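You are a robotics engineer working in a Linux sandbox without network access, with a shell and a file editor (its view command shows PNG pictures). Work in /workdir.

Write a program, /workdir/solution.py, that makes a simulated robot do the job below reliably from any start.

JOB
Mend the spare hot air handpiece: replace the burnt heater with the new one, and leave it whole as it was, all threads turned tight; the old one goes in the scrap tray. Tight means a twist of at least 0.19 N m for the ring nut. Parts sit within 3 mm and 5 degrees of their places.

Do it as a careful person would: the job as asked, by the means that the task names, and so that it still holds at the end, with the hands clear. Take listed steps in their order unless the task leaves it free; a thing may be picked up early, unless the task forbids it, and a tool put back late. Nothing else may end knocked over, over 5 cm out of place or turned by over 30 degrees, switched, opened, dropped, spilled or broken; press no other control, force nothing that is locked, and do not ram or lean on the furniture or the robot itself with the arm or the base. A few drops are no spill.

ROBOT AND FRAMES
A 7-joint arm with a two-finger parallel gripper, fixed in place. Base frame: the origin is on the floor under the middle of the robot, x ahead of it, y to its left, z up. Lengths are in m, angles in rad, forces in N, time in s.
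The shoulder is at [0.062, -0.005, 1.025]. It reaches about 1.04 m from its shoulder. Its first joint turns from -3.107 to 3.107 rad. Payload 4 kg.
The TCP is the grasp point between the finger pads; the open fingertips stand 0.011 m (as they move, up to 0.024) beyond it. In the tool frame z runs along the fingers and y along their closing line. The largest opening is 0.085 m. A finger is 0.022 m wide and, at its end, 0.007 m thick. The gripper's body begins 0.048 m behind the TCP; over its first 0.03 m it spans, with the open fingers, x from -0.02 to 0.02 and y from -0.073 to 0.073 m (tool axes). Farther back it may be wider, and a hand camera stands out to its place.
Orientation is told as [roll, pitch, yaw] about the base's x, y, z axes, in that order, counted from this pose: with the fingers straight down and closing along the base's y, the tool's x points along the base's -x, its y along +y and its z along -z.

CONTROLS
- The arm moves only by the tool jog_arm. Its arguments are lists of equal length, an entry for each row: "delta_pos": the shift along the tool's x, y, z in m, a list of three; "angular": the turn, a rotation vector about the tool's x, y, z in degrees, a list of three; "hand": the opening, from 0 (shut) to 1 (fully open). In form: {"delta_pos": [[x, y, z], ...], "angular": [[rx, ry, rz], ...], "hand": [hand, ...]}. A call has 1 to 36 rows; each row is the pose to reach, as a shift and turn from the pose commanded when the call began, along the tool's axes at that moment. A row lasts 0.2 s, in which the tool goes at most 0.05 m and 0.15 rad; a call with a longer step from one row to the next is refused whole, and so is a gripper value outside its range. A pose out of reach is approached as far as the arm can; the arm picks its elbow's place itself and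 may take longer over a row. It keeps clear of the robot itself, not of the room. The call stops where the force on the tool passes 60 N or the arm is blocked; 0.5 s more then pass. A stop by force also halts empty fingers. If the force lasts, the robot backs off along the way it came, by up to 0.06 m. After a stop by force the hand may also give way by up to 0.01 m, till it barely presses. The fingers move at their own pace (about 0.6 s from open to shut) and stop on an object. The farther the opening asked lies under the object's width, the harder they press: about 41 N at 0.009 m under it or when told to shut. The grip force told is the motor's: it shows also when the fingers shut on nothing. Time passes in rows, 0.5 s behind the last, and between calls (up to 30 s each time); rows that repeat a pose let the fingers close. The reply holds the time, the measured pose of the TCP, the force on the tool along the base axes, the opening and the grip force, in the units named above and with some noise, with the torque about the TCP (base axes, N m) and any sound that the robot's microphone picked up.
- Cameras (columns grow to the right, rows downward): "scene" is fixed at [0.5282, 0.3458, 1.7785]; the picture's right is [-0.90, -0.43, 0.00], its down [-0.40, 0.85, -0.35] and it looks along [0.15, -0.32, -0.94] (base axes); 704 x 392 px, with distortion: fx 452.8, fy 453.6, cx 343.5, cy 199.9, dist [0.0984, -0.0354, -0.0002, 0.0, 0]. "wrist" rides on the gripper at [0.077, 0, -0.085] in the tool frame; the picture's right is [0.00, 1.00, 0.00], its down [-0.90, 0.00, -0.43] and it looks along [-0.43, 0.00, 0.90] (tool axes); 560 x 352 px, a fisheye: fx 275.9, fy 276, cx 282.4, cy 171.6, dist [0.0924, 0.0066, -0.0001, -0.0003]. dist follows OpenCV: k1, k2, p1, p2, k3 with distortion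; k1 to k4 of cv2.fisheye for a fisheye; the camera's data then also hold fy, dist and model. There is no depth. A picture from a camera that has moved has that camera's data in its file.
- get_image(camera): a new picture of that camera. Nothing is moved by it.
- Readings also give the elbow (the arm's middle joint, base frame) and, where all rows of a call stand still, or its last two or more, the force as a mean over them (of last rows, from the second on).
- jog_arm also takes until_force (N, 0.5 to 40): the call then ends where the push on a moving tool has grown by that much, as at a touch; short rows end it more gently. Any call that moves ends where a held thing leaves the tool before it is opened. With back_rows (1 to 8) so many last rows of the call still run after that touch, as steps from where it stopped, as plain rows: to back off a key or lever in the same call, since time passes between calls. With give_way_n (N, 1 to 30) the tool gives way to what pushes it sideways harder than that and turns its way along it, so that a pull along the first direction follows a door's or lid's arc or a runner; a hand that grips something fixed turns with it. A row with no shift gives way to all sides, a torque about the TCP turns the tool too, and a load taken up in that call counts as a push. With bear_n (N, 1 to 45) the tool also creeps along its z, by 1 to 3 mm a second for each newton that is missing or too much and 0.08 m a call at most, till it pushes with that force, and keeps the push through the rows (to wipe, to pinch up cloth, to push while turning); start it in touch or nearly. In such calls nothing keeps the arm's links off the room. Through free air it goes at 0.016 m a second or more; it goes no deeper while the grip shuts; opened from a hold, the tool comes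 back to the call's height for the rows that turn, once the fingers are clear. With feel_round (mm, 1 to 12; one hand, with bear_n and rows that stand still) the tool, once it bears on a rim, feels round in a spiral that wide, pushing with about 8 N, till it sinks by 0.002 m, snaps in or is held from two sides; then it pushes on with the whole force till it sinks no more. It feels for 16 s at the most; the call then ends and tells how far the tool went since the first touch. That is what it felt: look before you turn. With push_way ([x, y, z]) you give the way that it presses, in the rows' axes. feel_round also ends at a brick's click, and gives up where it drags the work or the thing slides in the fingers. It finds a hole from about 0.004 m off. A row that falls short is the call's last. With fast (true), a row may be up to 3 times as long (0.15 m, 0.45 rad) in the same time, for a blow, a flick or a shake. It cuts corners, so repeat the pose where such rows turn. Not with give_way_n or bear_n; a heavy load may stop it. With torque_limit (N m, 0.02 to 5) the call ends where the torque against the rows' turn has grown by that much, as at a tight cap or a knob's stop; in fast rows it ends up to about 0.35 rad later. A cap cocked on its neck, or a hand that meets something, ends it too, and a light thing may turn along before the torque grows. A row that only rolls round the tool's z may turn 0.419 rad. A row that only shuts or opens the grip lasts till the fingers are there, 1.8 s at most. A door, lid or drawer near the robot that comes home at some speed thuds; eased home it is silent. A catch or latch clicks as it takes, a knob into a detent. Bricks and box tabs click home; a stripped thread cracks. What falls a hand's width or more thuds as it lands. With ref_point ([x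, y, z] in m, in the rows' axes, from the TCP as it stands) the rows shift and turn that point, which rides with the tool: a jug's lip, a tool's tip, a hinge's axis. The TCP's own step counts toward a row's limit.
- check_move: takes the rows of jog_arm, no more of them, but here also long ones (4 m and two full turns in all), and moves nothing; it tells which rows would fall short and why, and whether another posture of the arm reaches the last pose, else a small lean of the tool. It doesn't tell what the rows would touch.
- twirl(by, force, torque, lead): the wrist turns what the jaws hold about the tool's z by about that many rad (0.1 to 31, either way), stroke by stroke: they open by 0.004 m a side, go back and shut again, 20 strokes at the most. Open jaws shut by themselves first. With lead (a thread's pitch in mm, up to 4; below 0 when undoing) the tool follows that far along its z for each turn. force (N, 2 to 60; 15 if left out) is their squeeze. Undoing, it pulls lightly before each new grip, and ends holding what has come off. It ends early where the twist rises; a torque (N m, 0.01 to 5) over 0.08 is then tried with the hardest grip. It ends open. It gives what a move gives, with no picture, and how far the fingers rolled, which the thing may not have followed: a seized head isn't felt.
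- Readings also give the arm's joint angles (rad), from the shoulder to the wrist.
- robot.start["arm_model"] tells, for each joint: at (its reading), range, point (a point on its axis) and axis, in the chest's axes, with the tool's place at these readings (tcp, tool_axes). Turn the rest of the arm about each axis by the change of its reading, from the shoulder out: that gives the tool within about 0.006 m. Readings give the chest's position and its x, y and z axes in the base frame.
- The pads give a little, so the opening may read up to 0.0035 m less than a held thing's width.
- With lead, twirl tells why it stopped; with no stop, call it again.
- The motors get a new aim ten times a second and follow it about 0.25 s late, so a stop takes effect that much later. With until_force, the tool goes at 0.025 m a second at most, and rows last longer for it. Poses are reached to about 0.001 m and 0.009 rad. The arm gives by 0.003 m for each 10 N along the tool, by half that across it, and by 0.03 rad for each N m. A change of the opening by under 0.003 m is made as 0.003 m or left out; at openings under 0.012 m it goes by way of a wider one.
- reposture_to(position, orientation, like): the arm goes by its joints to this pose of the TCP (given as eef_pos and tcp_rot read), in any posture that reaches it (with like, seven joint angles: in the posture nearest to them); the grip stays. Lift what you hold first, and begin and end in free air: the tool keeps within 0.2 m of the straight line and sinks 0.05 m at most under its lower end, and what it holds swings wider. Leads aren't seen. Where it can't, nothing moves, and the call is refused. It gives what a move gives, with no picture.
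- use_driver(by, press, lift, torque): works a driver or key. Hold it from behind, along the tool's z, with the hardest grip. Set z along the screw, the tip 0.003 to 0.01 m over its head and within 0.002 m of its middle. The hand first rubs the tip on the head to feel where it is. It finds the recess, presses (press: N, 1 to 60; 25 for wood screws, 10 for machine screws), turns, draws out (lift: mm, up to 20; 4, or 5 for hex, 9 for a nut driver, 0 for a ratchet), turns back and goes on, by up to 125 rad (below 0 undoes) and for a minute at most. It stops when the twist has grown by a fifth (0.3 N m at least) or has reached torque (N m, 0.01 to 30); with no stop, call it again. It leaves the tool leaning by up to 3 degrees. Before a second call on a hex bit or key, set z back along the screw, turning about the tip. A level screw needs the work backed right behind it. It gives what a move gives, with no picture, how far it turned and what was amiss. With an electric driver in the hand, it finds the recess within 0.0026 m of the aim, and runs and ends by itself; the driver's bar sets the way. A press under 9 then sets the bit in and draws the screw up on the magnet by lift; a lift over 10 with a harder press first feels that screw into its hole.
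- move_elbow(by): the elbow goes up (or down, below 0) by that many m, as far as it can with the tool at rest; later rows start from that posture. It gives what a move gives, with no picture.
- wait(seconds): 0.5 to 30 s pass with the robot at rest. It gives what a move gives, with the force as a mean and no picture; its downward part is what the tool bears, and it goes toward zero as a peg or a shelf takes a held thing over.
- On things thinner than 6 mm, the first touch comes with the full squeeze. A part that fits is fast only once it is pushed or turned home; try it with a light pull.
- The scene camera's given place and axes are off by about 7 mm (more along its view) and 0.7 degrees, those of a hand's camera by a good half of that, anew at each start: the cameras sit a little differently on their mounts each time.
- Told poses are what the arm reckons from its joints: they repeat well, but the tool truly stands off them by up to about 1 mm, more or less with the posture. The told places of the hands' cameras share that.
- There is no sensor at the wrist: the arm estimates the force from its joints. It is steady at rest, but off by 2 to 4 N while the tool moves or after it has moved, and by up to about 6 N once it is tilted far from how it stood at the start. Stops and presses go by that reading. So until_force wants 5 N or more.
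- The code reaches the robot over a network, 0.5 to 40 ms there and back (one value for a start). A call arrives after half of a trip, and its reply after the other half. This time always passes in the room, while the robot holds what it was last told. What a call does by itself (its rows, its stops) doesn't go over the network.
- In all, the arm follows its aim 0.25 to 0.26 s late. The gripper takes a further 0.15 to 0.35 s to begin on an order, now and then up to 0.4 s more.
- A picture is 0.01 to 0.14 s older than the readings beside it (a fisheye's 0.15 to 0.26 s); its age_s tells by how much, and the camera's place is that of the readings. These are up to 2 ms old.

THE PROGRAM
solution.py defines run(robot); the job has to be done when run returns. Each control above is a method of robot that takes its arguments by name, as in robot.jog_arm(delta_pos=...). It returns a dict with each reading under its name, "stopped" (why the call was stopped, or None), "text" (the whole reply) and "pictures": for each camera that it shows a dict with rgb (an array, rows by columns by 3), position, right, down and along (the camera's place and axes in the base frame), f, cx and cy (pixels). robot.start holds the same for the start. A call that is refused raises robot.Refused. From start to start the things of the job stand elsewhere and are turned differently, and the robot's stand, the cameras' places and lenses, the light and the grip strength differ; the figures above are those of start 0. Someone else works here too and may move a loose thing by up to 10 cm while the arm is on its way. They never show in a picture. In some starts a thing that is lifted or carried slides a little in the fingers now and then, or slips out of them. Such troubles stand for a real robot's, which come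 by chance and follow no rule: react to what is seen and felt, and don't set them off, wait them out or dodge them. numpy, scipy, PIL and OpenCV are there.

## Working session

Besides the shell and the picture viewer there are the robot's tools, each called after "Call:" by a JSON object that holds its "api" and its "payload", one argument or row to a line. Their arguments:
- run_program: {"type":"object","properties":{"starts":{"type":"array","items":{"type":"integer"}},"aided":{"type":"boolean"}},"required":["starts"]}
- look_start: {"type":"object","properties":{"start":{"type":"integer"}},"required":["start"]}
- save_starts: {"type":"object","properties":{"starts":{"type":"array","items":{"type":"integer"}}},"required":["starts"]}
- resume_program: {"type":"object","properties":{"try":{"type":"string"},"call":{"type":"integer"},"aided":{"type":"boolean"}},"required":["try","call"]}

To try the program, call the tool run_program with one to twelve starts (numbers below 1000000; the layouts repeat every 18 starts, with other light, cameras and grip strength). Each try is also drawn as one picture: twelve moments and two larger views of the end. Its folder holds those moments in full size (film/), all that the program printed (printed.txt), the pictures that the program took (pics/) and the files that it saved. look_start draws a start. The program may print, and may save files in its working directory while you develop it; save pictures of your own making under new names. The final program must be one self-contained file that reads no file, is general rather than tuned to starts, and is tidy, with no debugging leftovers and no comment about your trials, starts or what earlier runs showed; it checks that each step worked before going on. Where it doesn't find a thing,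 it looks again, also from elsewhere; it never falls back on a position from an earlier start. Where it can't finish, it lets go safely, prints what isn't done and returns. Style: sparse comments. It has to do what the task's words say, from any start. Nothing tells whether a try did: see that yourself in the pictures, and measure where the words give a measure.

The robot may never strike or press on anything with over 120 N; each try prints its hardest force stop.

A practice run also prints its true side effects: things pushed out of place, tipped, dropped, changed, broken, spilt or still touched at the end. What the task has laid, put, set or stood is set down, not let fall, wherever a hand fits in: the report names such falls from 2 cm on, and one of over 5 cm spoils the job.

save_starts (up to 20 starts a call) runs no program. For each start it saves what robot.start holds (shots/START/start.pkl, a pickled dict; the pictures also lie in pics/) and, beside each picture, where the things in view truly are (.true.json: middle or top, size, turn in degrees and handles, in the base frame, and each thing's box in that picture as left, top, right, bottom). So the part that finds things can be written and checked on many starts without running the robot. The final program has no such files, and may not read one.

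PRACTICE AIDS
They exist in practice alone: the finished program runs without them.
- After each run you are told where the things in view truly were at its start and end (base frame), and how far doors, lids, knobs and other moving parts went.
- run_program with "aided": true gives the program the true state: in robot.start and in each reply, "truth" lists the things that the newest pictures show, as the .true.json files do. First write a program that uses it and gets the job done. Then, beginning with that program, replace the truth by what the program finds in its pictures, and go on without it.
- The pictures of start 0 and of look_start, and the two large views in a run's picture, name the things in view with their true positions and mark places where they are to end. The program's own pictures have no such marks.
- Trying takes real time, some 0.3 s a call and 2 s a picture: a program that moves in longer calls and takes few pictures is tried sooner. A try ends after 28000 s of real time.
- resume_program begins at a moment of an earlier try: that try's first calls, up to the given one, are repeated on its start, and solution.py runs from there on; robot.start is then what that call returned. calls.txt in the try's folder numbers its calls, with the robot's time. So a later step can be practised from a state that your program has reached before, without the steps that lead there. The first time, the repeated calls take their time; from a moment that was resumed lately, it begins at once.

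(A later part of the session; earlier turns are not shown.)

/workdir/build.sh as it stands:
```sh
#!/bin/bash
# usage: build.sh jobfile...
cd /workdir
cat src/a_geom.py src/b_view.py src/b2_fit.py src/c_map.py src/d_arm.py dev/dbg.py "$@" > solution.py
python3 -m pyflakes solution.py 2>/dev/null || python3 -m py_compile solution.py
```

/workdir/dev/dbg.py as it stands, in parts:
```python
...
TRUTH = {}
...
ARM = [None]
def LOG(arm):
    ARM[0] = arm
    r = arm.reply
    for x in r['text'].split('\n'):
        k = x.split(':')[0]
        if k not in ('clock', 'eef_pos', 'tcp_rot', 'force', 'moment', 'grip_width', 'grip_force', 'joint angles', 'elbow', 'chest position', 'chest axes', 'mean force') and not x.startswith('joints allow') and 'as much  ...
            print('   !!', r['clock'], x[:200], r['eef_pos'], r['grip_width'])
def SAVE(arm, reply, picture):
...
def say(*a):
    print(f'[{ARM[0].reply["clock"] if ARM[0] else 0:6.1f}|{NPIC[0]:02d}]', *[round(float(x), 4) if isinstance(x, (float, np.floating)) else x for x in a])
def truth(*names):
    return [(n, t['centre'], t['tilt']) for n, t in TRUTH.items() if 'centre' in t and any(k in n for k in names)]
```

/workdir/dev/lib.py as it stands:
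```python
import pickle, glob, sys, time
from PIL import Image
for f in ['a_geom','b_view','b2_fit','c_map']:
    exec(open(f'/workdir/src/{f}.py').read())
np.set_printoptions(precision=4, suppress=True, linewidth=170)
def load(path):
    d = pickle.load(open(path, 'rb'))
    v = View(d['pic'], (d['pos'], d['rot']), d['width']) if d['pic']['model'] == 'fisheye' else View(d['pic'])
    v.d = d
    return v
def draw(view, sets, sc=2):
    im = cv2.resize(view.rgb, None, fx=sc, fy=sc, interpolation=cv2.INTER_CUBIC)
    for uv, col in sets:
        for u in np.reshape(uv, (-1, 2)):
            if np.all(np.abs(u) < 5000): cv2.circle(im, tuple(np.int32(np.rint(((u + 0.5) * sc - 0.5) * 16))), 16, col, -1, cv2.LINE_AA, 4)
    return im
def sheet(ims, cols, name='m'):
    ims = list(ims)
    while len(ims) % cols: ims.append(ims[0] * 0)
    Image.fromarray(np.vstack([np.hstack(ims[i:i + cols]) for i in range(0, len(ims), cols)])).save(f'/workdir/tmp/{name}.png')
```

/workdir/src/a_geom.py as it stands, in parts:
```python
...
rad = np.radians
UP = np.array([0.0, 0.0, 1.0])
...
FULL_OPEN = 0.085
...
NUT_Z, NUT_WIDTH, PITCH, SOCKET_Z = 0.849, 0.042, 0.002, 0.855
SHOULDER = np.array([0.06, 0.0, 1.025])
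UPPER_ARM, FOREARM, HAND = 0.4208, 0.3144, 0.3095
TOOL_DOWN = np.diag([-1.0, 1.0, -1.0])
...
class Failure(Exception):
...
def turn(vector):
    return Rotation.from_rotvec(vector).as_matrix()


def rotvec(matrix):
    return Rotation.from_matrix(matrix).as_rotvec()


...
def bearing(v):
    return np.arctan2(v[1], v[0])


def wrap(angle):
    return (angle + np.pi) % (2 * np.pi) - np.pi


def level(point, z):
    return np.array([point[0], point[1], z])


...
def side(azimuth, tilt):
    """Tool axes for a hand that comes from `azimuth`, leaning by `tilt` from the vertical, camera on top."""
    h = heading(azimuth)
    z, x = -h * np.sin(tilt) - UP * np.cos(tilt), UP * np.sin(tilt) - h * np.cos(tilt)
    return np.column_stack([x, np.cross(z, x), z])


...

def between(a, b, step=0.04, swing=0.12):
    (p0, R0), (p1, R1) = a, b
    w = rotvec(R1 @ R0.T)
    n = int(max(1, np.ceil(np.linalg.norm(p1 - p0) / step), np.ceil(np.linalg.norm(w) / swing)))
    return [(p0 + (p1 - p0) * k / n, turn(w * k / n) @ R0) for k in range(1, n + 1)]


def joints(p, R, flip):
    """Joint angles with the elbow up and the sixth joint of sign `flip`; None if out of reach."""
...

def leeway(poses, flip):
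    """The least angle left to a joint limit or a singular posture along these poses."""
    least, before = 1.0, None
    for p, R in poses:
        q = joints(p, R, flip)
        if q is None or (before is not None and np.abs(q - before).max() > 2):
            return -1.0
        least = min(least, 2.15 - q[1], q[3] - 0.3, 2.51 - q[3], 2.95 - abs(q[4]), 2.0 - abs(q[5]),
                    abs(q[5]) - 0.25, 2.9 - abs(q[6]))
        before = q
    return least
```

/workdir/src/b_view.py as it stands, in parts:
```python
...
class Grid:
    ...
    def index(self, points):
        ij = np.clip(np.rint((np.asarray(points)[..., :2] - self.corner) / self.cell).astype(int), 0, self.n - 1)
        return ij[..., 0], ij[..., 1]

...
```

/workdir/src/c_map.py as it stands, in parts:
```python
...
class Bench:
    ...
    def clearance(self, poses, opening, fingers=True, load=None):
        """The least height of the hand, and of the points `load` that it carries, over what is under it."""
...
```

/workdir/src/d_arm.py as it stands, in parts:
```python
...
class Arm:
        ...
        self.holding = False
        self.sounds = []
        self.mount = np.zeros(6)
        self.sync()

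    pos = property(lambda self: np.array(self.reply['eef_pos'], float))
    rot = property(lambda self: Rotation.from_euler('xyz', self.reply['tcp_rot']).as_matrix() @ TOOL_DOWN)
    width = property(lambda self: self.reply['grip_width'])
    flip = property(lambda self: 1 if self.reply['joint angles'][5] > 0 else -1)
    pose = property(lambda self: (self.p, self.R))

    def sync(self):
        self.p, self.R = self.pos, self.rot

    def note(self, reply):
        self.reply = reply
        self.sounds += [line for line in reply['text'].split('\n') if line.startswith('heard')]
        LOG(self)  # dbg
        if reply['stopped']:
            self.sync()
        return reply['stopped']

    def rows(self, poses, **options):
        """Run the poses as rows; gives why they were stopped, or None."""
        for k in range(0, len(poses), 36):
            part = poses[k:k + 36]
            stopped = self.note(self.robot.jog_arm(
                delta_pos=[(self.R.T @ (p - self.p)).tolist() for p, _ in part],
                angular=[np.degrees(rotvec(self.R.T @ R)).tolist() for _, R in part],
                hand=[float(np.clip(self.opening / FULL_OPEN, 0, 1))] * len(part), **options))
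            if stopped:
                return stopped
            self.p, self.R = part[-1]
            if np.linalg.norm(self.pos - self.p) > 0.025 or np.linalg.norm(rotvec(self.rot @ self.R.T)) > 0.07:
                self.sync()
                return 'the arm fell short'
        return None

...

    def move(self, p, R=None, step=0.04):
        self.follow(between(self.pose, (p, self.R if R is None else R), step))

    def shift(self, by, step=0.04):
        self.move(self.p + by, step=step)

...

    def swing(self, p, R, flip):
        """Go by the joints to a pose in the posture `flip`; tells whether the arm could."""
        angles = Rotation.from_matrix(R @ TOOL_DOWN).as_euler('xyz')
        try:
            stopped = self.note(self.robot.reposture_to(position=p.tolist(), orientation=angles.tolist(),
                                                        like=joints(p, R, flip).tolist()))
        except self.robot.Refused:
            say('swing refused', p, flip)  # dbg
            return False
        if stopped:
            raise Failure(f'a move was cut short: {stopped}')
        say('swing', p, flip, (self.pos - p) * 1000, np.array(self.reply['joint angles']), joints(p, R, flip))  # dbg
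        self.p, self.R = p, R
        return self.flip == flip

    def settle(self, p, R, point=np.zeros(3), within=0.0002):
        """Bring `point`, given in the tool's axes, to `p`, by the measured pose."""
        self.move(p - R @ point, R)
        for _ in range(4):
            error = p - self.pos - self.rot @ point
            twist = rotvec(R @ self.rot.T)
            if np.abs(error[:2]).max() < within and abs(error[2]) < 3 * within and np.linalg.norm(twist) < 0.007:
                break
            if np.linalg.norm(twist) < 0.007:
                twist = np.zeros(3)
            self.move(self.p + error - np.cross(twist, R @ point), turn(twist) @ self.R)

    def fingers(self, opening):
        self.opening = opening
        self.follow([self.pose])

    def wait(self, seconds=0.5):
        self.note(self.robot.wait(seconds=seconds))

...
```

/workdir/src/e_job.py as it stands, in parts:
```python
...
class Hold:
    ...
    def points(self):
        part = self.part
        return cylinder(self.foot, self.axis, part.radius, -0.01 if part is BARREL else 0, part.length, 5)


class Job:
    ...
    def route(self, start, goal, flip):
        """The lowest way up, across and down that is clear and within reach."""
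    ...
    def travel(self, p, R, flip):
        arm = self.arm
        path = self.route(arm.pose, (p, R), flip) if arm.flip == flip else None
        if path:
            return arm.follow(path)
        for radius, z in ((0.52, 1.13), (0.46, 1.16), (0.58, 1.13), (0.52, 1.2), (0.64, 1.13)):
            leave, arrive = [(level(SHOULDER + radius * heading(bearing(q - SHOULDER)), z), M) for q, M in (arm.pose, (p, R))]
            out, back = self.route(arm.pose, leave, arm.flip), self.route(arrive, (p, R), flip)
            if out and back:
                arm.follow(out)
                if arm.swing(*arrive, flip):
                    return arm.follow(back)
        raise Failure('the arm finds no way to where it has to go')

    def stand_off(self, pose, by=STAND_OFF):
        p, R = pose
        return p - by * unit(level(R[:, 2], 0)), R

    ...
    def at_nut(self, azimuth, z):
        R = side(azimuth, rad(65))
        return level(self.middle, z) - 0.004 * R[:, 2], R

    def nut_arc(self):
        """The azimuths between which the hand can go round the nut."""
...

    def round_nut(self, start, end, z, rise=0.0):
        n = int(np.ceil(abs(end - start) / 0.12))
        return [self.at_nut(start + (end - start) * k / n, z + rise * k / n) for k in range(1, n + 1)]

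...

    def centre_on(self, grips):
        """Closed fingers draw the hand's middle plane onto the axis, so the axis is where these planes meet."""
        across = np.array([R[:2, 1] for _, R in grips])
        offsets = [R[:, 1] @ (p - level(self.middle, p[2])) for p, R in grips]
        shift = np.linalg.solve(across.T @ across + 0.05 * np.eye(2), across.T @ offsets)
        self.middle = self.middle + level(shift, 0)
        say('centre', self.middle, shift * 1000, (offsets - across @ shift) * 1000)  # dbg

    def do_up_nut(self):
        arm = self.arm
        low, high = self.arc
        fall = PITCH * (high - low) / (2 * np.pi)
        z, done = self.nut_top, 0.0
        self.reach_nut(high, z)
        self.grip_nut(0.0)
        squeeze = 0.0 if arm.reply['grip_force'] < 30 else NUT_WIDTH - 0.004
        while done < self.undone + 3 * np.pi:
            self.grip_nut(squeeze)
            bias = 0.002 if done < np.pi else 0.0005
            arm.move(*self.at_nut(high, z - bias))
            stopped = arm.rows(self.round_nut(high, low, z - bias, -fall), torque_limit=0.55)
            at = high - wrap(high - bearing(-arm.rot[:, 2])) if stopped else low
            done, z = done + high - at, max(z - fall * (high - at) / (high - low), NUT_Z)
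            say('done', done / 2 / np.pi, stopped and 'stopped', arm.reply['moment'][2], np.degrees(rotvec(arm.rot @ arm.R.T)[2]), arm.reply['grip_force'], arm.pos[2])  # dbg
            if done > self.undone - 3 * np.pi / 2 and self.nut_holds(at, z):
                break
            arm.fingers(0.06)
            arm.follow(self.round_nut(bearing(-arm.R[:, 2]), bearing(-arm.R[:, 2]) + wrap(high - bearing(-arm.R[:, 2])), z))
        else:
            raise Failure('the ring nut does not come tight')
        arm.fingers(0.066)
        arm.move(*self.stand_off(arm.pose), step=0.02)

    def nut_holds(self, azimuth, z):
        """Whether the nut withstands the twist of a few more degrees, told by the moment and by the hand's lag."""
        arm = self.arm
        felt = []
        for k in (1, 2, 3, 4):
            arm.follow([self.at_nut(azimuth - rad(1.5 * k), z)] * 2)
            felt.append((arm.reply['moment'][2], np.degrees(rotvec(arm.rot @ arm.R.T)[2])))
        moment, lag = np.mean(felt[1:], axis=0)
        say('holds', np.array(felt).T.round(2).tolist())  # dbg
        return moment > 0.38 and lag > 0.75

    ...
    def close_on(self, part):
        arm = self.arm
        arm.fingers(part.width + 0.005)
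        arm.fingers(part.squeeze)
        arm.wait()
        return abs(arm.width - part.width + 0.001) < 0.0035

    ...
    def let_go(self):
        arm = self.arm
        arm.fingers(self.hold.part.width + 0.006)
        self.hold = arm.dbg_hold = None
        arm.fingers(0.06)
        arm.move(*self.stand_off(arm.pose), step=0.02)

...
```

```bash
cd /workdir && sed -n '1,45p;185,200p' runs/019_start2/calls.txt | cut -c1-220; head -8 runs/019_start2/printed.txt | cut -c1-300; python3 - <<'EOF'
exec(open('/workdir/dev/lib.py').read())
import pprint
st=pickle.load(open('/workdir/shots/0/start.pkl','rb')); print(st['arm_model']['range'])
for H in ([0.63,-0.057],[0.701,-0.057],[0.355,-0.436]):
  H=level(H,0.885); az=bearing(H-SHOULDER)
  for t in (90,105,125,145,160,200,235,255):
    R=side(az+rad(t),rad(85)); print(t, joints(H,R,-1), joints(H,R,1))
EOF
```

```text
1 2.2 s jog_arm
2 10.0 s reposture_to
3 11.3 s jog_arm
4 12.3 s wait
5 12.3 s get_image
6 14.9 s jog_arm
7 15.9 s wait
8 15.9 s get_image
9 17.6 s jog_arm
10 28.2 s reposture_to
11 30.1 s jog_arm
12 31.1 s wait
13 31.1 s get_image
14 32.6 s jog_arm
15 33.6 s wait
16 33.6 s get_image
17 36.0 s jog_arm
18 37.0 s wait
19 37.0 s get_image
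20 40.5 s jog_arm
21 43.5 s jog_arm
22 44.8 s jog_arm
23 46.6 s jog_arm
24 50.2 s jog_arm
25 51.2 s wait
26 53.0 s jog_arm
27 56.0 s jog_arm
28 57.8 s jog_arm
29 60.6 s jog_arm
30 61.6 s wait
31 62.7 s jog_arm
32 65.5 s jog_arm
33 67.2 s jog_arm
34 70.0 s jog_arm
35 71.0 s wait
36 72.1 s jog_arm
37 74.9 s jog_arm
38 76.2 s jog_arm
39 79.0 s jog_arm
40 80.0 s wait
41 81.1 s jog_arm
42 83.9 s jog_arm
43 85.5 s jog_arm
44 88.3 s jog_arm
45 89.3 s wait
185 270.7 s jog_arm
186 271.8 s jog_arm
187 272.8 s wait
188 272.8 s get_image
189 273.9 s wait
190 273.9 s get_image
191 276.0 s jog_arm
192 277.4 s jog_arm
193 279.1 s jog_arm
194 280.6 s jog_arm
[  10.0|00] swing [0.58   0.0007 1.13  ] 1 [ 0.1004 -0.2642  0.2   ] [ 0.079  0.185  0.047  1.473  0.07   1.054 -0.182] [ 0.0433  0.1851  0.      1.4753  0.0813  1.0517 -0.1925]
[  28.2|02] swing [0.5773 0.0532 1.13  ] -1 [-0.0664  0.5509 -0.1   ] [ 0.649  0.51  -0.017  1.491 -2.037 -1.545  1.108] [ 0.6625  0.5071  0.      1.4971 -2.038  -1.5373  1.1063]
[  37.0|05] handpiece [ 0.6296 -0.0575  0.74  ] [-0.0003  0.     -0.0021 -0.013   0.0055  0.007 ] 0.8842 [('new heater', [0.667, 0.019, 0.749], 93), ('ring nut', [0.63, -0.057, 0.849], 0), ('scrap tray', [0.659, 0.164, 0.755], 0)]
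[  37.0|05] heater (array([0.667 , 0.0216, 0.7492]), array([ 0.642 , -0.7651, -0.0488])) tray (array([0.6616, 0.1585, 0.74  ]), np.float64(1.117010721276371))
[  37.0|05] arc 85.0 160.0
[  53.0|05] centre [ 0.6297 -0.0571  0.74  ] [0.1235 0.3888] [ 0.003  -0.0209]
[  62.7|05] centre [ 0.6295 -0.0572  0.74  ] [-0.1745 -0.091 ] [-0.1512 -0.1786  0.157   0.1847]
[  81.1|05] centre [ 0.6296 -0.0572  0.74  ] [ 0.0389 -0.0545] [-0.0697  0.1393  0.0666 -0.1369]
[[-3.05433, 3.05433], [-2.19911, 2.19911], [-3.05433, 3.05433], [0.03491, 2.53073], [-3.05433, 3.05433], [-2.04204, 2.04204], [-3.05433, 3.05433]]
90 [ 0.3941  1.3539  0.      0.9211 -1.972  -1.879   0.7814] [ 0.3941  1.3539  0.      0.9211  1.1696  1.879  -2.3602]
105 [ 0.4437  1.2209  0.      1.3084 -1.8522 -1.6587  0.5875] [ 0.4437  1.2209  0.      1.3084  1.2894  1.6587 -2.5541]
125 [ 0.4681  1.1094  0.      1.7323 -1.5554 -1.4747  0.3011] [ 0.4681  1.1094  0.      1.7323  1.5861  1.4747 -2.8405]
145 [ 0.4048  1.0718  0.      2.0813 -1.1145 -1.4886 -0.0104] [0.4048 1.0718 0.     2.0813 2.0271 1.4886 3.1312]
160 [ 0.2569  1.0941  0.      2.2778 -0.7057 -1.6592 -0.1492] [0.2569 1.0941 0.     2.2778 2.4359 1.6592 2.9924]
200 [-0.4562  1.0941  0.      2.2778  0.7057 -1.6592  0.1492] [-0.4562  1.0941  0.      2.2778 -2.4359  1.6592 -2.9924]
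235 [-0.6674  1.1094  0.      1.7323  1.5554 -1.4747 -0.3011] [-0.6674  1.1094  0.      1.7323 -1.5861  1.4747  2.8405]
255 [-0.6431  1.2209  0.      1.3084  1.8522 -1.6587 -0.5875] [-0.6431  1.2209  0.      1.3084 -1.2894  1.6587  2.5541]
90 [ 0.3581  1.5671  0.      0.3767 -1.8298 -1.9488  1.1281] [ 0.3581  1.5671  0.      0.3767  1.3118  1.9488 -2.0135]
105 [ 0.3973  1.3258  0.      0.9983 -1.7887 -1.6729  0.7964] [ 0.3973  1.3258  0.      0.9983  1.3528  1.6729 -2.3452]
125 [ 0.4074  1.1643  0.      1.5011 -1.5088 -1.4407  0.4772] [ 0.4074  1.1643  0.      1.5011  1.6328  1.4407 -2.6644]
145 [ 0.3361  1.0858  0.      1.874  -1.0567 -1.3923  0.1587] [ 0.3361  1.0858  0.      1.874   2.0848  1.3923 -2.9829]
160 [ 0.201   1.0718  0.      2.0708 -0.6387 -1.4843 -0.0006] [0.201  1.0718 0.     2.0708 2.5029 1.4843 3.141 ]
200 [-0.3784  1.0718  0.      2.0708  0.6387 -1.4843  0.0006] [-0.3784  1.0718  0.      2.0708 -2.5029  1.4843 -3.141 ]
235 [-0.5847  1.1643  0.      1.5011  1.5088 -1.4407 -0.4772] [-0.5847  1.1643  0.      1.5011 -1.6328  1.4407  2.6644]
255 [-0.5747  1.3258  0.      0.9983  1.7887 -1.6729 -0.7964] [-0.5747  1.3258  0.      0.9983 -1.3528  1.6729  2.3452]
90 [-0.4461  1.2741  0.      1.1461 -2.0398 -1.8412  0.6328] [-0.4461  1.2741  0.      1.1461  1.1018  1.8412 -2.5088]
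105 [-0.3878  1.1711  0.      1.4761 -1.9001 -1.6457  0.4675] [-0.3878  1.1711  0.      1.4761  1.2415  1.6457 -2.6741]
125 [-0.3503  1.0867  0.      1.8667 -1.6017 -1.4878  0.1888] [-0.3503  1.0867  0.      1.8667  1.5399  1.4878 -2.9528]
145 [-0.4026  1.0806  0.      2.2054 -1.1762 -1.5386 -0.1338] [-0.4026  1.0806  0.      2.2054  1.9653  1.5386  3.0078]
160 [-0.5568  1.1384  0.      2.405  -0.7845 -1.7721 -0.281 ] [-0.5568  1.1384  0.      2.405   2.3571  1.7721  2.8606]
200 [-1.3951  1.1384  0.      2.405   0.7845 -1.7721  0.281 ] [-1.3951  1.1384  0.      2.405  -2.3571  1.7721 -2.8606]
235 [-1.6016  1.0867  0.      1.8667  1.6017 -1.4878 -0.1888] [-1.6016  1.0867  0.      1.8667 -1.5399  1.4878  2.9528]
255 [-1.5641  1.1711  0.      1.4761  1.9001 -1.6457 -0.4675] [-1.5641  1.1711  0.      1.4761 -1.2415  1.6457  2.6741]
```

```bash
cd /workdir && ls -la --time-style=full-iso runs/016_start*/printed.txt runs/017_start*/printed.txt runs/016_start*/solution.py runs/016_start*/01_v0.pkl | awk '{print $7,$9}' | sort | head -50; nproc
```

```text
01:13:13.519244268 runs/016_start12/solution.py
01:13:13.800680391 runs/016_start8/solution.py
01:13:13.885626036 runs/016_start9/solution.py
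01:13:14.869099117 runs/016_start14/solution.py
01:13:24.301416565 runs/016_start14/01_v0.pkl
01:13:24.767628877 runs/016_start8/01_v0.pkl
01:13:25.051264690 runs/016_start9/01_v0.pkl
01:13:25.524478872 runs/016_start12/01_v0.pkl
01:13:41.806265172 runs/016_start0/solution.py
01:13:42.193967154 runs/016_start14/printed.txt
01:13:42.713175617 runs/016_start10/solution.py
01:13:42.835606750 runs/016_start2/solution.py
01:13:43.501967202 runs/016_start12/printed.txt
01:13:43.562371007 runs/016_start4/solution.py
01:13:44.193967227 runs/016_start9/printed.txt
01:13:45.201967264 runs/016_start8/printed.txt
01:13:50.538085451 runs/016_start0/01_v0.pkl
01:13:51.555496060 runs/016_start2/01_v0.pkl
01:13:51.612839337 runs/016_start10/01_v0.pkl
01:13:52.298364006 runs/016_start4/01_v0.pkl
01:14:06.997968061 runs/016_start5/solution.py
01:14:08.528217069 runs/016_start1/solution.py
01:14:09.417968149 runs/016_start0/printed.txt
01:14:09.553968154 runs/016_start10/printed.txt
01:14:10.301968181 runs/016_start2/printed.txt
01:14:11.157968213 runs/016_start4/printed.txt
01:14:15.313558424 runs/016_start5/01_v0.pkl
01:14:16.143159205 runs/016_start1/01_v0.pkl
01:14:35.353969097 runs/016_start1/printed.txt
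01:14:35.565969105 runs/016_start5/printed.txt
01:19:06.781979018 runs/017_start1/printed.txt
01:19:06.977979025 runs/017_start5/printed.txt
01:19:07.049979027 runs/017_start14/printed.txt
01:19:07.913979059 runs/017_start28/printed.txt
01:19:38.101980162 runs/017_start12/printed.txt
01:19:41.405980283 runs/017_start8/printed.txt
2
```

```bash
cd /workdir && python3 - <<'EOF'
s=open('src/a_geom.py').read()
s=s.replace('''def leeway(''','''def pose_of(q):
    upper = turn(q[0] * UP) @ turn([0, q[1], 0])
    fore = upper @ turn(-q[2] * UP) @ turn([0, q[3], 0])
    R = fore @ turn(-q[4] * UP) @ turn([0, q[5], 0]) @ turn(-q[6] * UP) * [-1, -1, 1]
    return SHOULDER + UPPER_ARM * upper[:, 2] + FOREARM * fore[:, 2] + HAND * R[:, 2], R


def leeway(''')
s=s.replace("def between(a, b, step=0.04, swing=0.12)","def between(a, b, step=0.04, swing=0.14)")
open('src/a_geom.py','w').write(s)

s=open('src/d_arm.py').read()
a=s.index("    def rows("); b=s.index("    def move(")
s=s[:a]+'''    def rows(self, poses, openings=None, **options):
        """Run the poses as rows; gives why they were stopped, or None."""
        openings = openings or [self.opening] * len(poses)
        for k in range(0, len(poses), 36):
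            part = poses[k:k + 36]
            self.opening = openings[k:k + 36][-1]
            stopped = self.note(self.robot.jog_arm(
                delta_pos=[(self.R.T @ (p - self.p)).tolist() for p, _ in part],
                angular=[np.degrees(rotvec(self.R.T @ R)).tolist() for _, R in part],
                hand=[min(opening / FULL_OPEN, 1.0) for opening in openings[k:k + 36]], **options))
            if stopped:
                return stopped
            self.p, self.R = part[-1]
            if np.linalg.norm(self.pos - self.p) > 0.025 or np.linalg.norm(rotvec(self.rot @ self.R.T)) > 0.07:
                self.sync()
                return 'the arm fell short'
        return None

    def follow(self, poses, openings=None):
        stopped = self.rows(poses, openings)
        if stopped:
            raise Failure(f'a move was cut short: {stopped}')

'''+s[b:]
a=s.index("    def swing("); b=s.index("    def settle(")
s=s[:a]+'''    def swing(self, q, pose=None, splits=2):
        """Go by the joints to the angles `q`, in several legs if need be; tells whether the arm could."""
        p, R = pose or pose_of(q)
        angles = Rotation.from_matrix(R @ TOOL_DOWN).as_euler('xyz')
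        try:
            stopped = self.note(self.robot.reposture_to(position=p.tolist(), orientation=angles.tolist(), like=q.tolist()))
        except self.robot.Refused as refusal:
            say('swing refused', self.q, q, str(refusal)[:300])  # dbg
            half = max((self.q + share * (q - self.q) for share in (0.5, 0.42, 0.58, 0.35, 0.65)),
                       key=lambda angles: min(abs(angles[5]), 0.25))
            return splits > 0 and self.swing(half, None, splits - 1) and self.swing(q, (p, R), splits - 1)
        if stopped:
            raise Failure(f'a move was cut short: {stopped}')
        say('swing', p, (self.pos - p) * 1000, self.q, q)  # dbg
        self.p, self.R = p, R
        return self.q[5] * q[5] > 0

'''+s[b:]
s=s.replace('''    flip = property(lambda self: 1 if self.reply['joint angles'][5] > 0 else -1)
''','''    q = property(lambda self: np.array(self.reply['joint angles'], float))
    flip = property(lambda self: 1 if self.q[5] > 0 else -1)
''')
s=s.replace('''    def fingers(self, opening):
        self.opening = opening
        self.follow([self.pose])
''','''    def fingers(self, *openings):
        if openings != (self.opening,):
            self.follow([self.pose] * len(openings), list(openings))
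''')
open('src/d_arm.py','w').write(s)

s=open('src/e_job.py').read()
s=s.replace('''            if out and back:
                arm.follow(out)
                if arm.swing(*arrive, flip):
                    return arm.follow(back)
''','''            if not out or not back:
                continue
            sweep = [pose_of(q) for q in np.linspace(joints(*leave, arm.flip), joints(*arrive, flip), 30)]
            if self.bench.clearance(sweep, arm.opening, load=self.hold and self.hold.points()) > 0.03:
                arm.follow(out)
                if arm.swing(joints(*arrive, flip), arrive):
                    return arm.follow(back)
''')
s=s.replace('''        path = self.route(arm.pose, (p, R), flip) if arm.flip == flip else None''','''        path = self.route(arm.pose, (p, R), flip) if arm.flip == flip else None''')
a=s.index("    def round_nut("); b=s.index("    def centre_on(")
s=s[:a]+'''    def round_nut(self, end, z):
        """Rows that take the hand round the nut from where it is, to the azimuth `end` and the height `z`."""
        arm = self.arm
        way, start = wrap(bearing(-arm.R[:, 2]) - end), (arm.p + 0.004 * arm.R[:, 2])[2]
        n = int(abs(way) / 0.145) + 1
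        return [self.at_nut(end + way * (1 - k / n), start + (z - start) * k / n) for k in range(1, n + 1)]

    def reach_nut(self, azimuth, z, squeeze):
        arm, pose = self.arm, self.at_nut(azimuth, z)
        arm.fingers(0.066)
        self.travel(*self.stand_off(pose), -1)
        arm.move(*pose, step=0.02)
        arm.fingers(squeeze)
        self.check_nut()

    def regrip_nut(self, azimuth, z, squeeze):
        arm = self.arm
        rows = [arm.pose] + self.round_nut(azimuth, z)
        arm.follow(rows + rows[-1:] * 2, [0.056] * (len(rows) + 1) + [squeeze])
        self.check_nut()

    def check_nut(self):
        if abs(self.arm.width - NUT_WIDTH) > 0.004:
            raise Failure('the fingers did not close on the ring nut')

    def leave_nut(self):
        self.arm.fingers(0.066)
        self.arm.move(*self.stand_off(self.arm.pose), step=0.02)

    def undo_nut(self):
        arm = self.arm
        low, high = self.arc = self.nut_arc()
        say('arc', np.degrees(low - self.ahead), np.degrees(high - self.ahead))  # dbg
        self.reach_nut(low, NUT_Z, 0.0)
        self.undone, grips = 0.0, []
        while self.undone < 12 * np.pi:
            self.undone += high - low
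            self.nut_top = NUT_Z + min(PITCH * self.undone / (2 * np.pi), 0.007)
            grips.append((arm.pos, arm.rot))
            arm.follow(self.round_nut(high, self.nut_top))
            grips.append((arm.pos, arm.rot))
            if len(grips) in (2, 6, 14):
                self.centre_on(grips[-8:])
            if self.undone > 5 * np.pi:
                before = arm.pos[2]
                arm.shift(0.005 * UP)
                risen = arm.pos[2] - before
                arm.shift(-0.005 * UP)
                say('undone', self.undone / 2 / np.pi, 'risen', risen, arm.reply['grip_force'])  # dbg
                if risen > 0.0033:
                    self.centre_on(grips[-12:])
                    return self.leave_nut()
            self.regrip_nut(low, self.nut_top, 0.0)
        raise Failure('the ring nut does not come off')

'''+s[b:]
a=s.index("    def do_up_nut("); b=s.index("    def nut_holds(")
s=s[:a]+'''    def do_up_nut(self):
        arm = self.arm
        low, high = self.arc
        self.reach_nut(high, self.nut_top, 0.0)
        # With a moderate grip the pads slip long before the thread can strip.
        squeeze = 0.0 if arm.reply['grip_force'] < 30 else NUT_WIDTH - 0.004
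        done = 0.0
        while done < self.undone + 3 * np.pi:
            z = max(self.nut_top - PITCH * (done + high - low) / (2 * np.pi), NUT_Z) - (0.002 if done < np.pi else 0.0005)
            stopped = arm.rows(self.round_nut(low, z), torque_limit=0.55)
            azimuth = high - wrap(high - bearing(-arm.R[:, 2]))
            done += high - azimuth
            say('done', done / 2 / np.pi, stopped and 'stopped', arm.reply['moment'][2], np.degrees(rotvec(arm.rot @ arm.R.T)[2]), arm.reply['grip_force'], arm.pos[2])  # dbg
            if done > self.undone - np.pi and self.nut_holds(azimuth, z):
                return self.leave_nut()
            self.regrip_nut(high, z, squeeze)
        raise Failure('the ring nut does not come tight')

'''+s[b:]
s=s.replace('''        arm.fingers(part.width + 0.005)
        arm.fingers(part.squeeze)
        arm.wait()
''','''        arm.fingers(part.width + 0.005, part.squeeze, part.squeeze)
''')
s=s.replace('''        arm.fingers(self.hold.part.width + 0.006)
        self.hold = arm.dbg_hold = None
        arm.fingers(0.06)
''','''        arm.fingers(self.hold.part.width + 0.006, 0.06)
        self.hold = arm.dbg_hold = None
''')
open('src/e_job.py','w').write(s)
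EOF
./build.sh src/e_job.py; python3 - <<'EOF'
exec(open('/workdir/dev/lib.py').read())
print(pose_of(np.array([0.325, 0.257, -0.4, 1.403, 0.099, 1.503, 2.426])))
p,R=np.array([0.6,0.1,0.9]),side(2.2,1.2); print(pose_of(joints(p,R,-1))[0], np.abs(pose_of(joints(p,R,-1))[1]-R).max())
EOF
```

```text
(array([0.3967, 0.2408, 1.1007]), array([[-1.    , -0.0045, -0.0014],
       [-0.0045,  1.    , -0.0007],
       [ 0.0014, -0.0007, -1.    ]]))
[0.6 0.1 0.9] 6.126800562784031e-16
```

```bash
cd /workdir && python3 - <<'EOF'
s=open('dev/dbg.py').read()
s=s.replace("def LOG(arm):","def out(*a):\n    with open('log.txt', 'a') as f: print(*a, file=f)\ndef LOG(arm):")
s=s.replace("print('   !!'","out('   !!'").replace("    print(f'[{ARM","    out(f'[{ARM")
s=s.replace("return [(n, t['centre'], t['tilt']) for n, t in TRUTH.items() if 'centre' in t and any(k in n for k in names)]","return '; '.join(f\"{n} {t['centre']} {t['tilt']}\" for n, t in TRUTH.items() if 'centre' in t and any(k in n for k in names) and n not in ('leaflet', 'heater stand', 'blue tape gun'))")
open('dev/dbg.py','w').write(s)
EOF
./build.sh src/e_job.py
```

```text
(no output)
```

Call:
{"api": "run_program", "payload": {
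  "starts": [2,1,4,9],
  "aided": true
}}

```text
start 2: the program ran to its end; ended at 431 s after 333 calls; force stops 0; side effects: hw barrel is still touched; picture: runs/020_start2/film.png
truly, at the start (base frame, m): steel barrel middle [0.63, -0.057, 0.896], turned -135.0 degrees; heat guard middle [0.63, -0.057, 0.879], turned -135.0 degrees; new heater middle [0.667, 0.019, 0.749], turned 49.0 degrees; ring nut middle [0.63, -0.057, 0.849], turned -135.0 degrees; air nozzle middle [0.63, -0.057, 0.953], turned -135.0 degrees; scrap top [0.659, 0.164, 0.744], turned -118.0 degrees
truly, at the end (base frame, m): steel barrel middle [0.629, -0.058, 0.909], turned -136.0 degrees; heat guard middle [0.629, -0.058, 0.892], turned -90.0 degrees; ring nut middle [0.629, -0.057, 0.862], turned -90.0 degrees; air nozzle middle [0.629, -0.058, 0.966], turned -136.0 degrees; burnt heater middle [0.675, 0.151, 0.754], turned 159.0 degrees; scrap top [0.66, 0.164, 0.744], turned -118.0 degrees; leaflet middle [0.816, -0.202, 0.873], turned -126.0 degrees; heater stand middle [0.786, 0.07, 0.748], turned -135.0 degrees; scrap tray middle [0.66, 0.164, 0.755], turned -118.0 degrees
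Not done: the barrel sticks

start 1: the program ran to its end; ended at 503 s after 291 calls; force stops 0; side effects: none; picture: runs/020_start1/film.png
truly, at the start (base frame, m): steel barrel middle [0.595, -0.093, 0.896], turned -135.0 degrees; heat guard middle [0.595, -0.093, 0.879], turned -135.0 degrees; new heater middle [0.673, -0.174, 0.749], turned 5.0 degrees; ring nut middle [0.595, -0.093, 0.849], turned -135.0 degrees; air nozzle middle [0.595, -0.093, 0.953], turned -135.0 degrees; scrap top [0.629, 0.098, 0.744], turned -128.0 degrees
truly, at the end (base frame, m): steel barrel middle [0.594, -0.093, 0.896], turned -137.0 degrees; heat guard middle [0.595, -0.093, 0.879], turned -93.0 degrees; ring nut middle [0.595, -0.093, 0.849], turned -93.0 degrees; air nozzle middle [0.594, -0.093, 0.953], turned -137.0 degrees; burnt heater middle [0.634, 0.095, 0.754], turned 144.0 degrees; scrap tray middle [0.629, 0.098, 0.755], turned -128.0 degrees; heater stand middle [0.75, 0.035, 0.748], turned -135.0 degrees; leaflet middle [0.755, -0.358, 0.873], turned -139.0 degrees

start 4: the program crashed; ended at 268 s after 158 calls; force stops 0; side effects: none; picture: runs/020_start4/film.png
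truly, at the start (base frame, m): steel barrel middle [0.605, -0.086, 0.896], turned 180.0 degrees; heat guard middle [0.605, -0.086, 0.879], turned 180.0 degrees; new heater middle [0.521, -0.024, 0.749], turned 153.0 degrees; ring nut middle [0.605, -0.086, 0.849], turned 180.0 degrees; air nozzle middle [0.605, -0.086, 0.953], turned 180.0 degrees; scrap top [0.718, 0.066, 0.744], turned 157.0 degrees
truly, at the end (base frame, m): mica sleeve middle [0.445, -0.206, 0.771], turned 162.0 degrees; air guide middle [0.445, -0.206, 0.805], turned 162.0 degrees; steel barrel middle [0.545, -0.207, 0.791], turned -173.0 degrees; heat guard middle [0.545, -0.207, 0.783], turned -134.0 degrees; new heater middle [0.521, -0.024, 0.749], turned 153.0 degrees; ring nut middle [0.545, -0.207, 0.752], turned -134.0 degrees; air nozzle middle [0.545, -0.207, 0.848], turned -173.0 degrees; burnt heater middle [0.714, 0.055, 0.753], turned 77.0 degrees; scrap top [0.718, 0.066, 0.744], turned 157.0 degrees; scrap tray middle [0.718, 0.066, 0.755], turned 157.0 degrees; heater stand middle [0.805, -0.106, 0.748], turned 180.0 degrees; leaflet middle [0.7, -0.33, 0.873], turned -165.0 degrees
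Traceback (most recent call last):
  File "solution.py", line 1167, in run
    Job(robot).do()
    ~~~~~~~~~~~~~^^
  File "solution.py", line 1154, in do
    self.pick_heater()
    ~~~~~~~~~~~~~~~~^^
  File "solution.py", line 1108, in pick_heater
    middle, axis = self.spot_heater([view], middle, 0.13)
    ^^^^^^^^^^^^
TypeError: cannot unpack non-iterable NoneType object

start 9: the program ran to its end; ended at 517 s after 298 calls; force stops 0; side effects: none; picture: runs/020_start9/film.png
truly, at the start (base frame, m): steel barrel middle [0.665, -0.022, 0.896], turned -135.0 degrees; heat guard middle [0.665, -0.022, 0.879], turned -135.0 degrees; new heater middle [0.761, -0.024, 0.749], turned -150.0 degrees; ring nut middle [0.665, -0.022, 0.849], turned -135.0 degrees; air nozzle middle [0.665, -0.022, 0.953], turned -135.0 degrees; scrap top [0.687, 0.179, 0.744], turned -160.0 degrees
truly, at the end (base frame, m): steel barrel middle [0.666, -0.021, 0.896], turned -134.0 degrees; heat guard middle [0.665, -0.022, 0.879], turned -90.0 degrees; ring nut middle [0.665, -0.022, 0.849], turned -90.0 degrees; air nozzle middle [0.666, -0.021, 0.953], turned -134.0 degrees; burnt heater middle [0.686, 0.174, 0.753], turned 120.0 degrees; scrap tray middle [0.688, 0.179, 0.755], turned -160.0 degrees; heater stand middle [0.821, 0.106, 0.748], turned -135.0 degrees; leaflet middle [0.913, -0.132, 0.873], turned -118.0 degrees
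```

```bash
cd /workdir && ls && ls runs | tail -20 && wc -l src/*.py dev/*.py && cat build.sh
```

```text
__pycache__
build.sh
dev
pics
runs
shots
solution.py
src
start0
tmp
016_start10
016_start12
016_start14
016_start2
016_start4
016_start5
016_start8
016_start9
017_start1
017_start12
017_start14
017_start28
017_start5
017_start8
018_start2
019_start2
020_start1
020_start2
020_start4
020_start9
  140 src/a_geom.py
  127 src/b2_fit.py
  169 src/b_view.py
   90 src/c_map.py
  114 src/d_arm.py
  504 src/e_job.py
  159 dev/base.py
   20 dev/card.py
   17 dev/col.py
   25 dev/dbg.py
   19 dev/e1.py
   18 dev/e2.py
   22 dev/e3.py
   14 dev/k1.py
    7 dev/k2.py
   20 dev/lib.py
   10 dev/mont.py
   11 dev/t_fit.py
   36 dev/t_fit2.py
   24 dev/t_heat.py
   20 dev/t_map.py
   15 dev/t_scene.py
   39 dev/views.py
 1620 total
#!/bin/bash
# usage: build.sh jobfile...
cd /workdir
cat src/a_geom.py src/b_view.py src/b2_fit.py src/c_map.py src/d_arm.py dev/dbg.py "$@" > solution.py
python3 -m pyflakes solution.py 2>/dev/null || python3 -m py_compile solution.py
```

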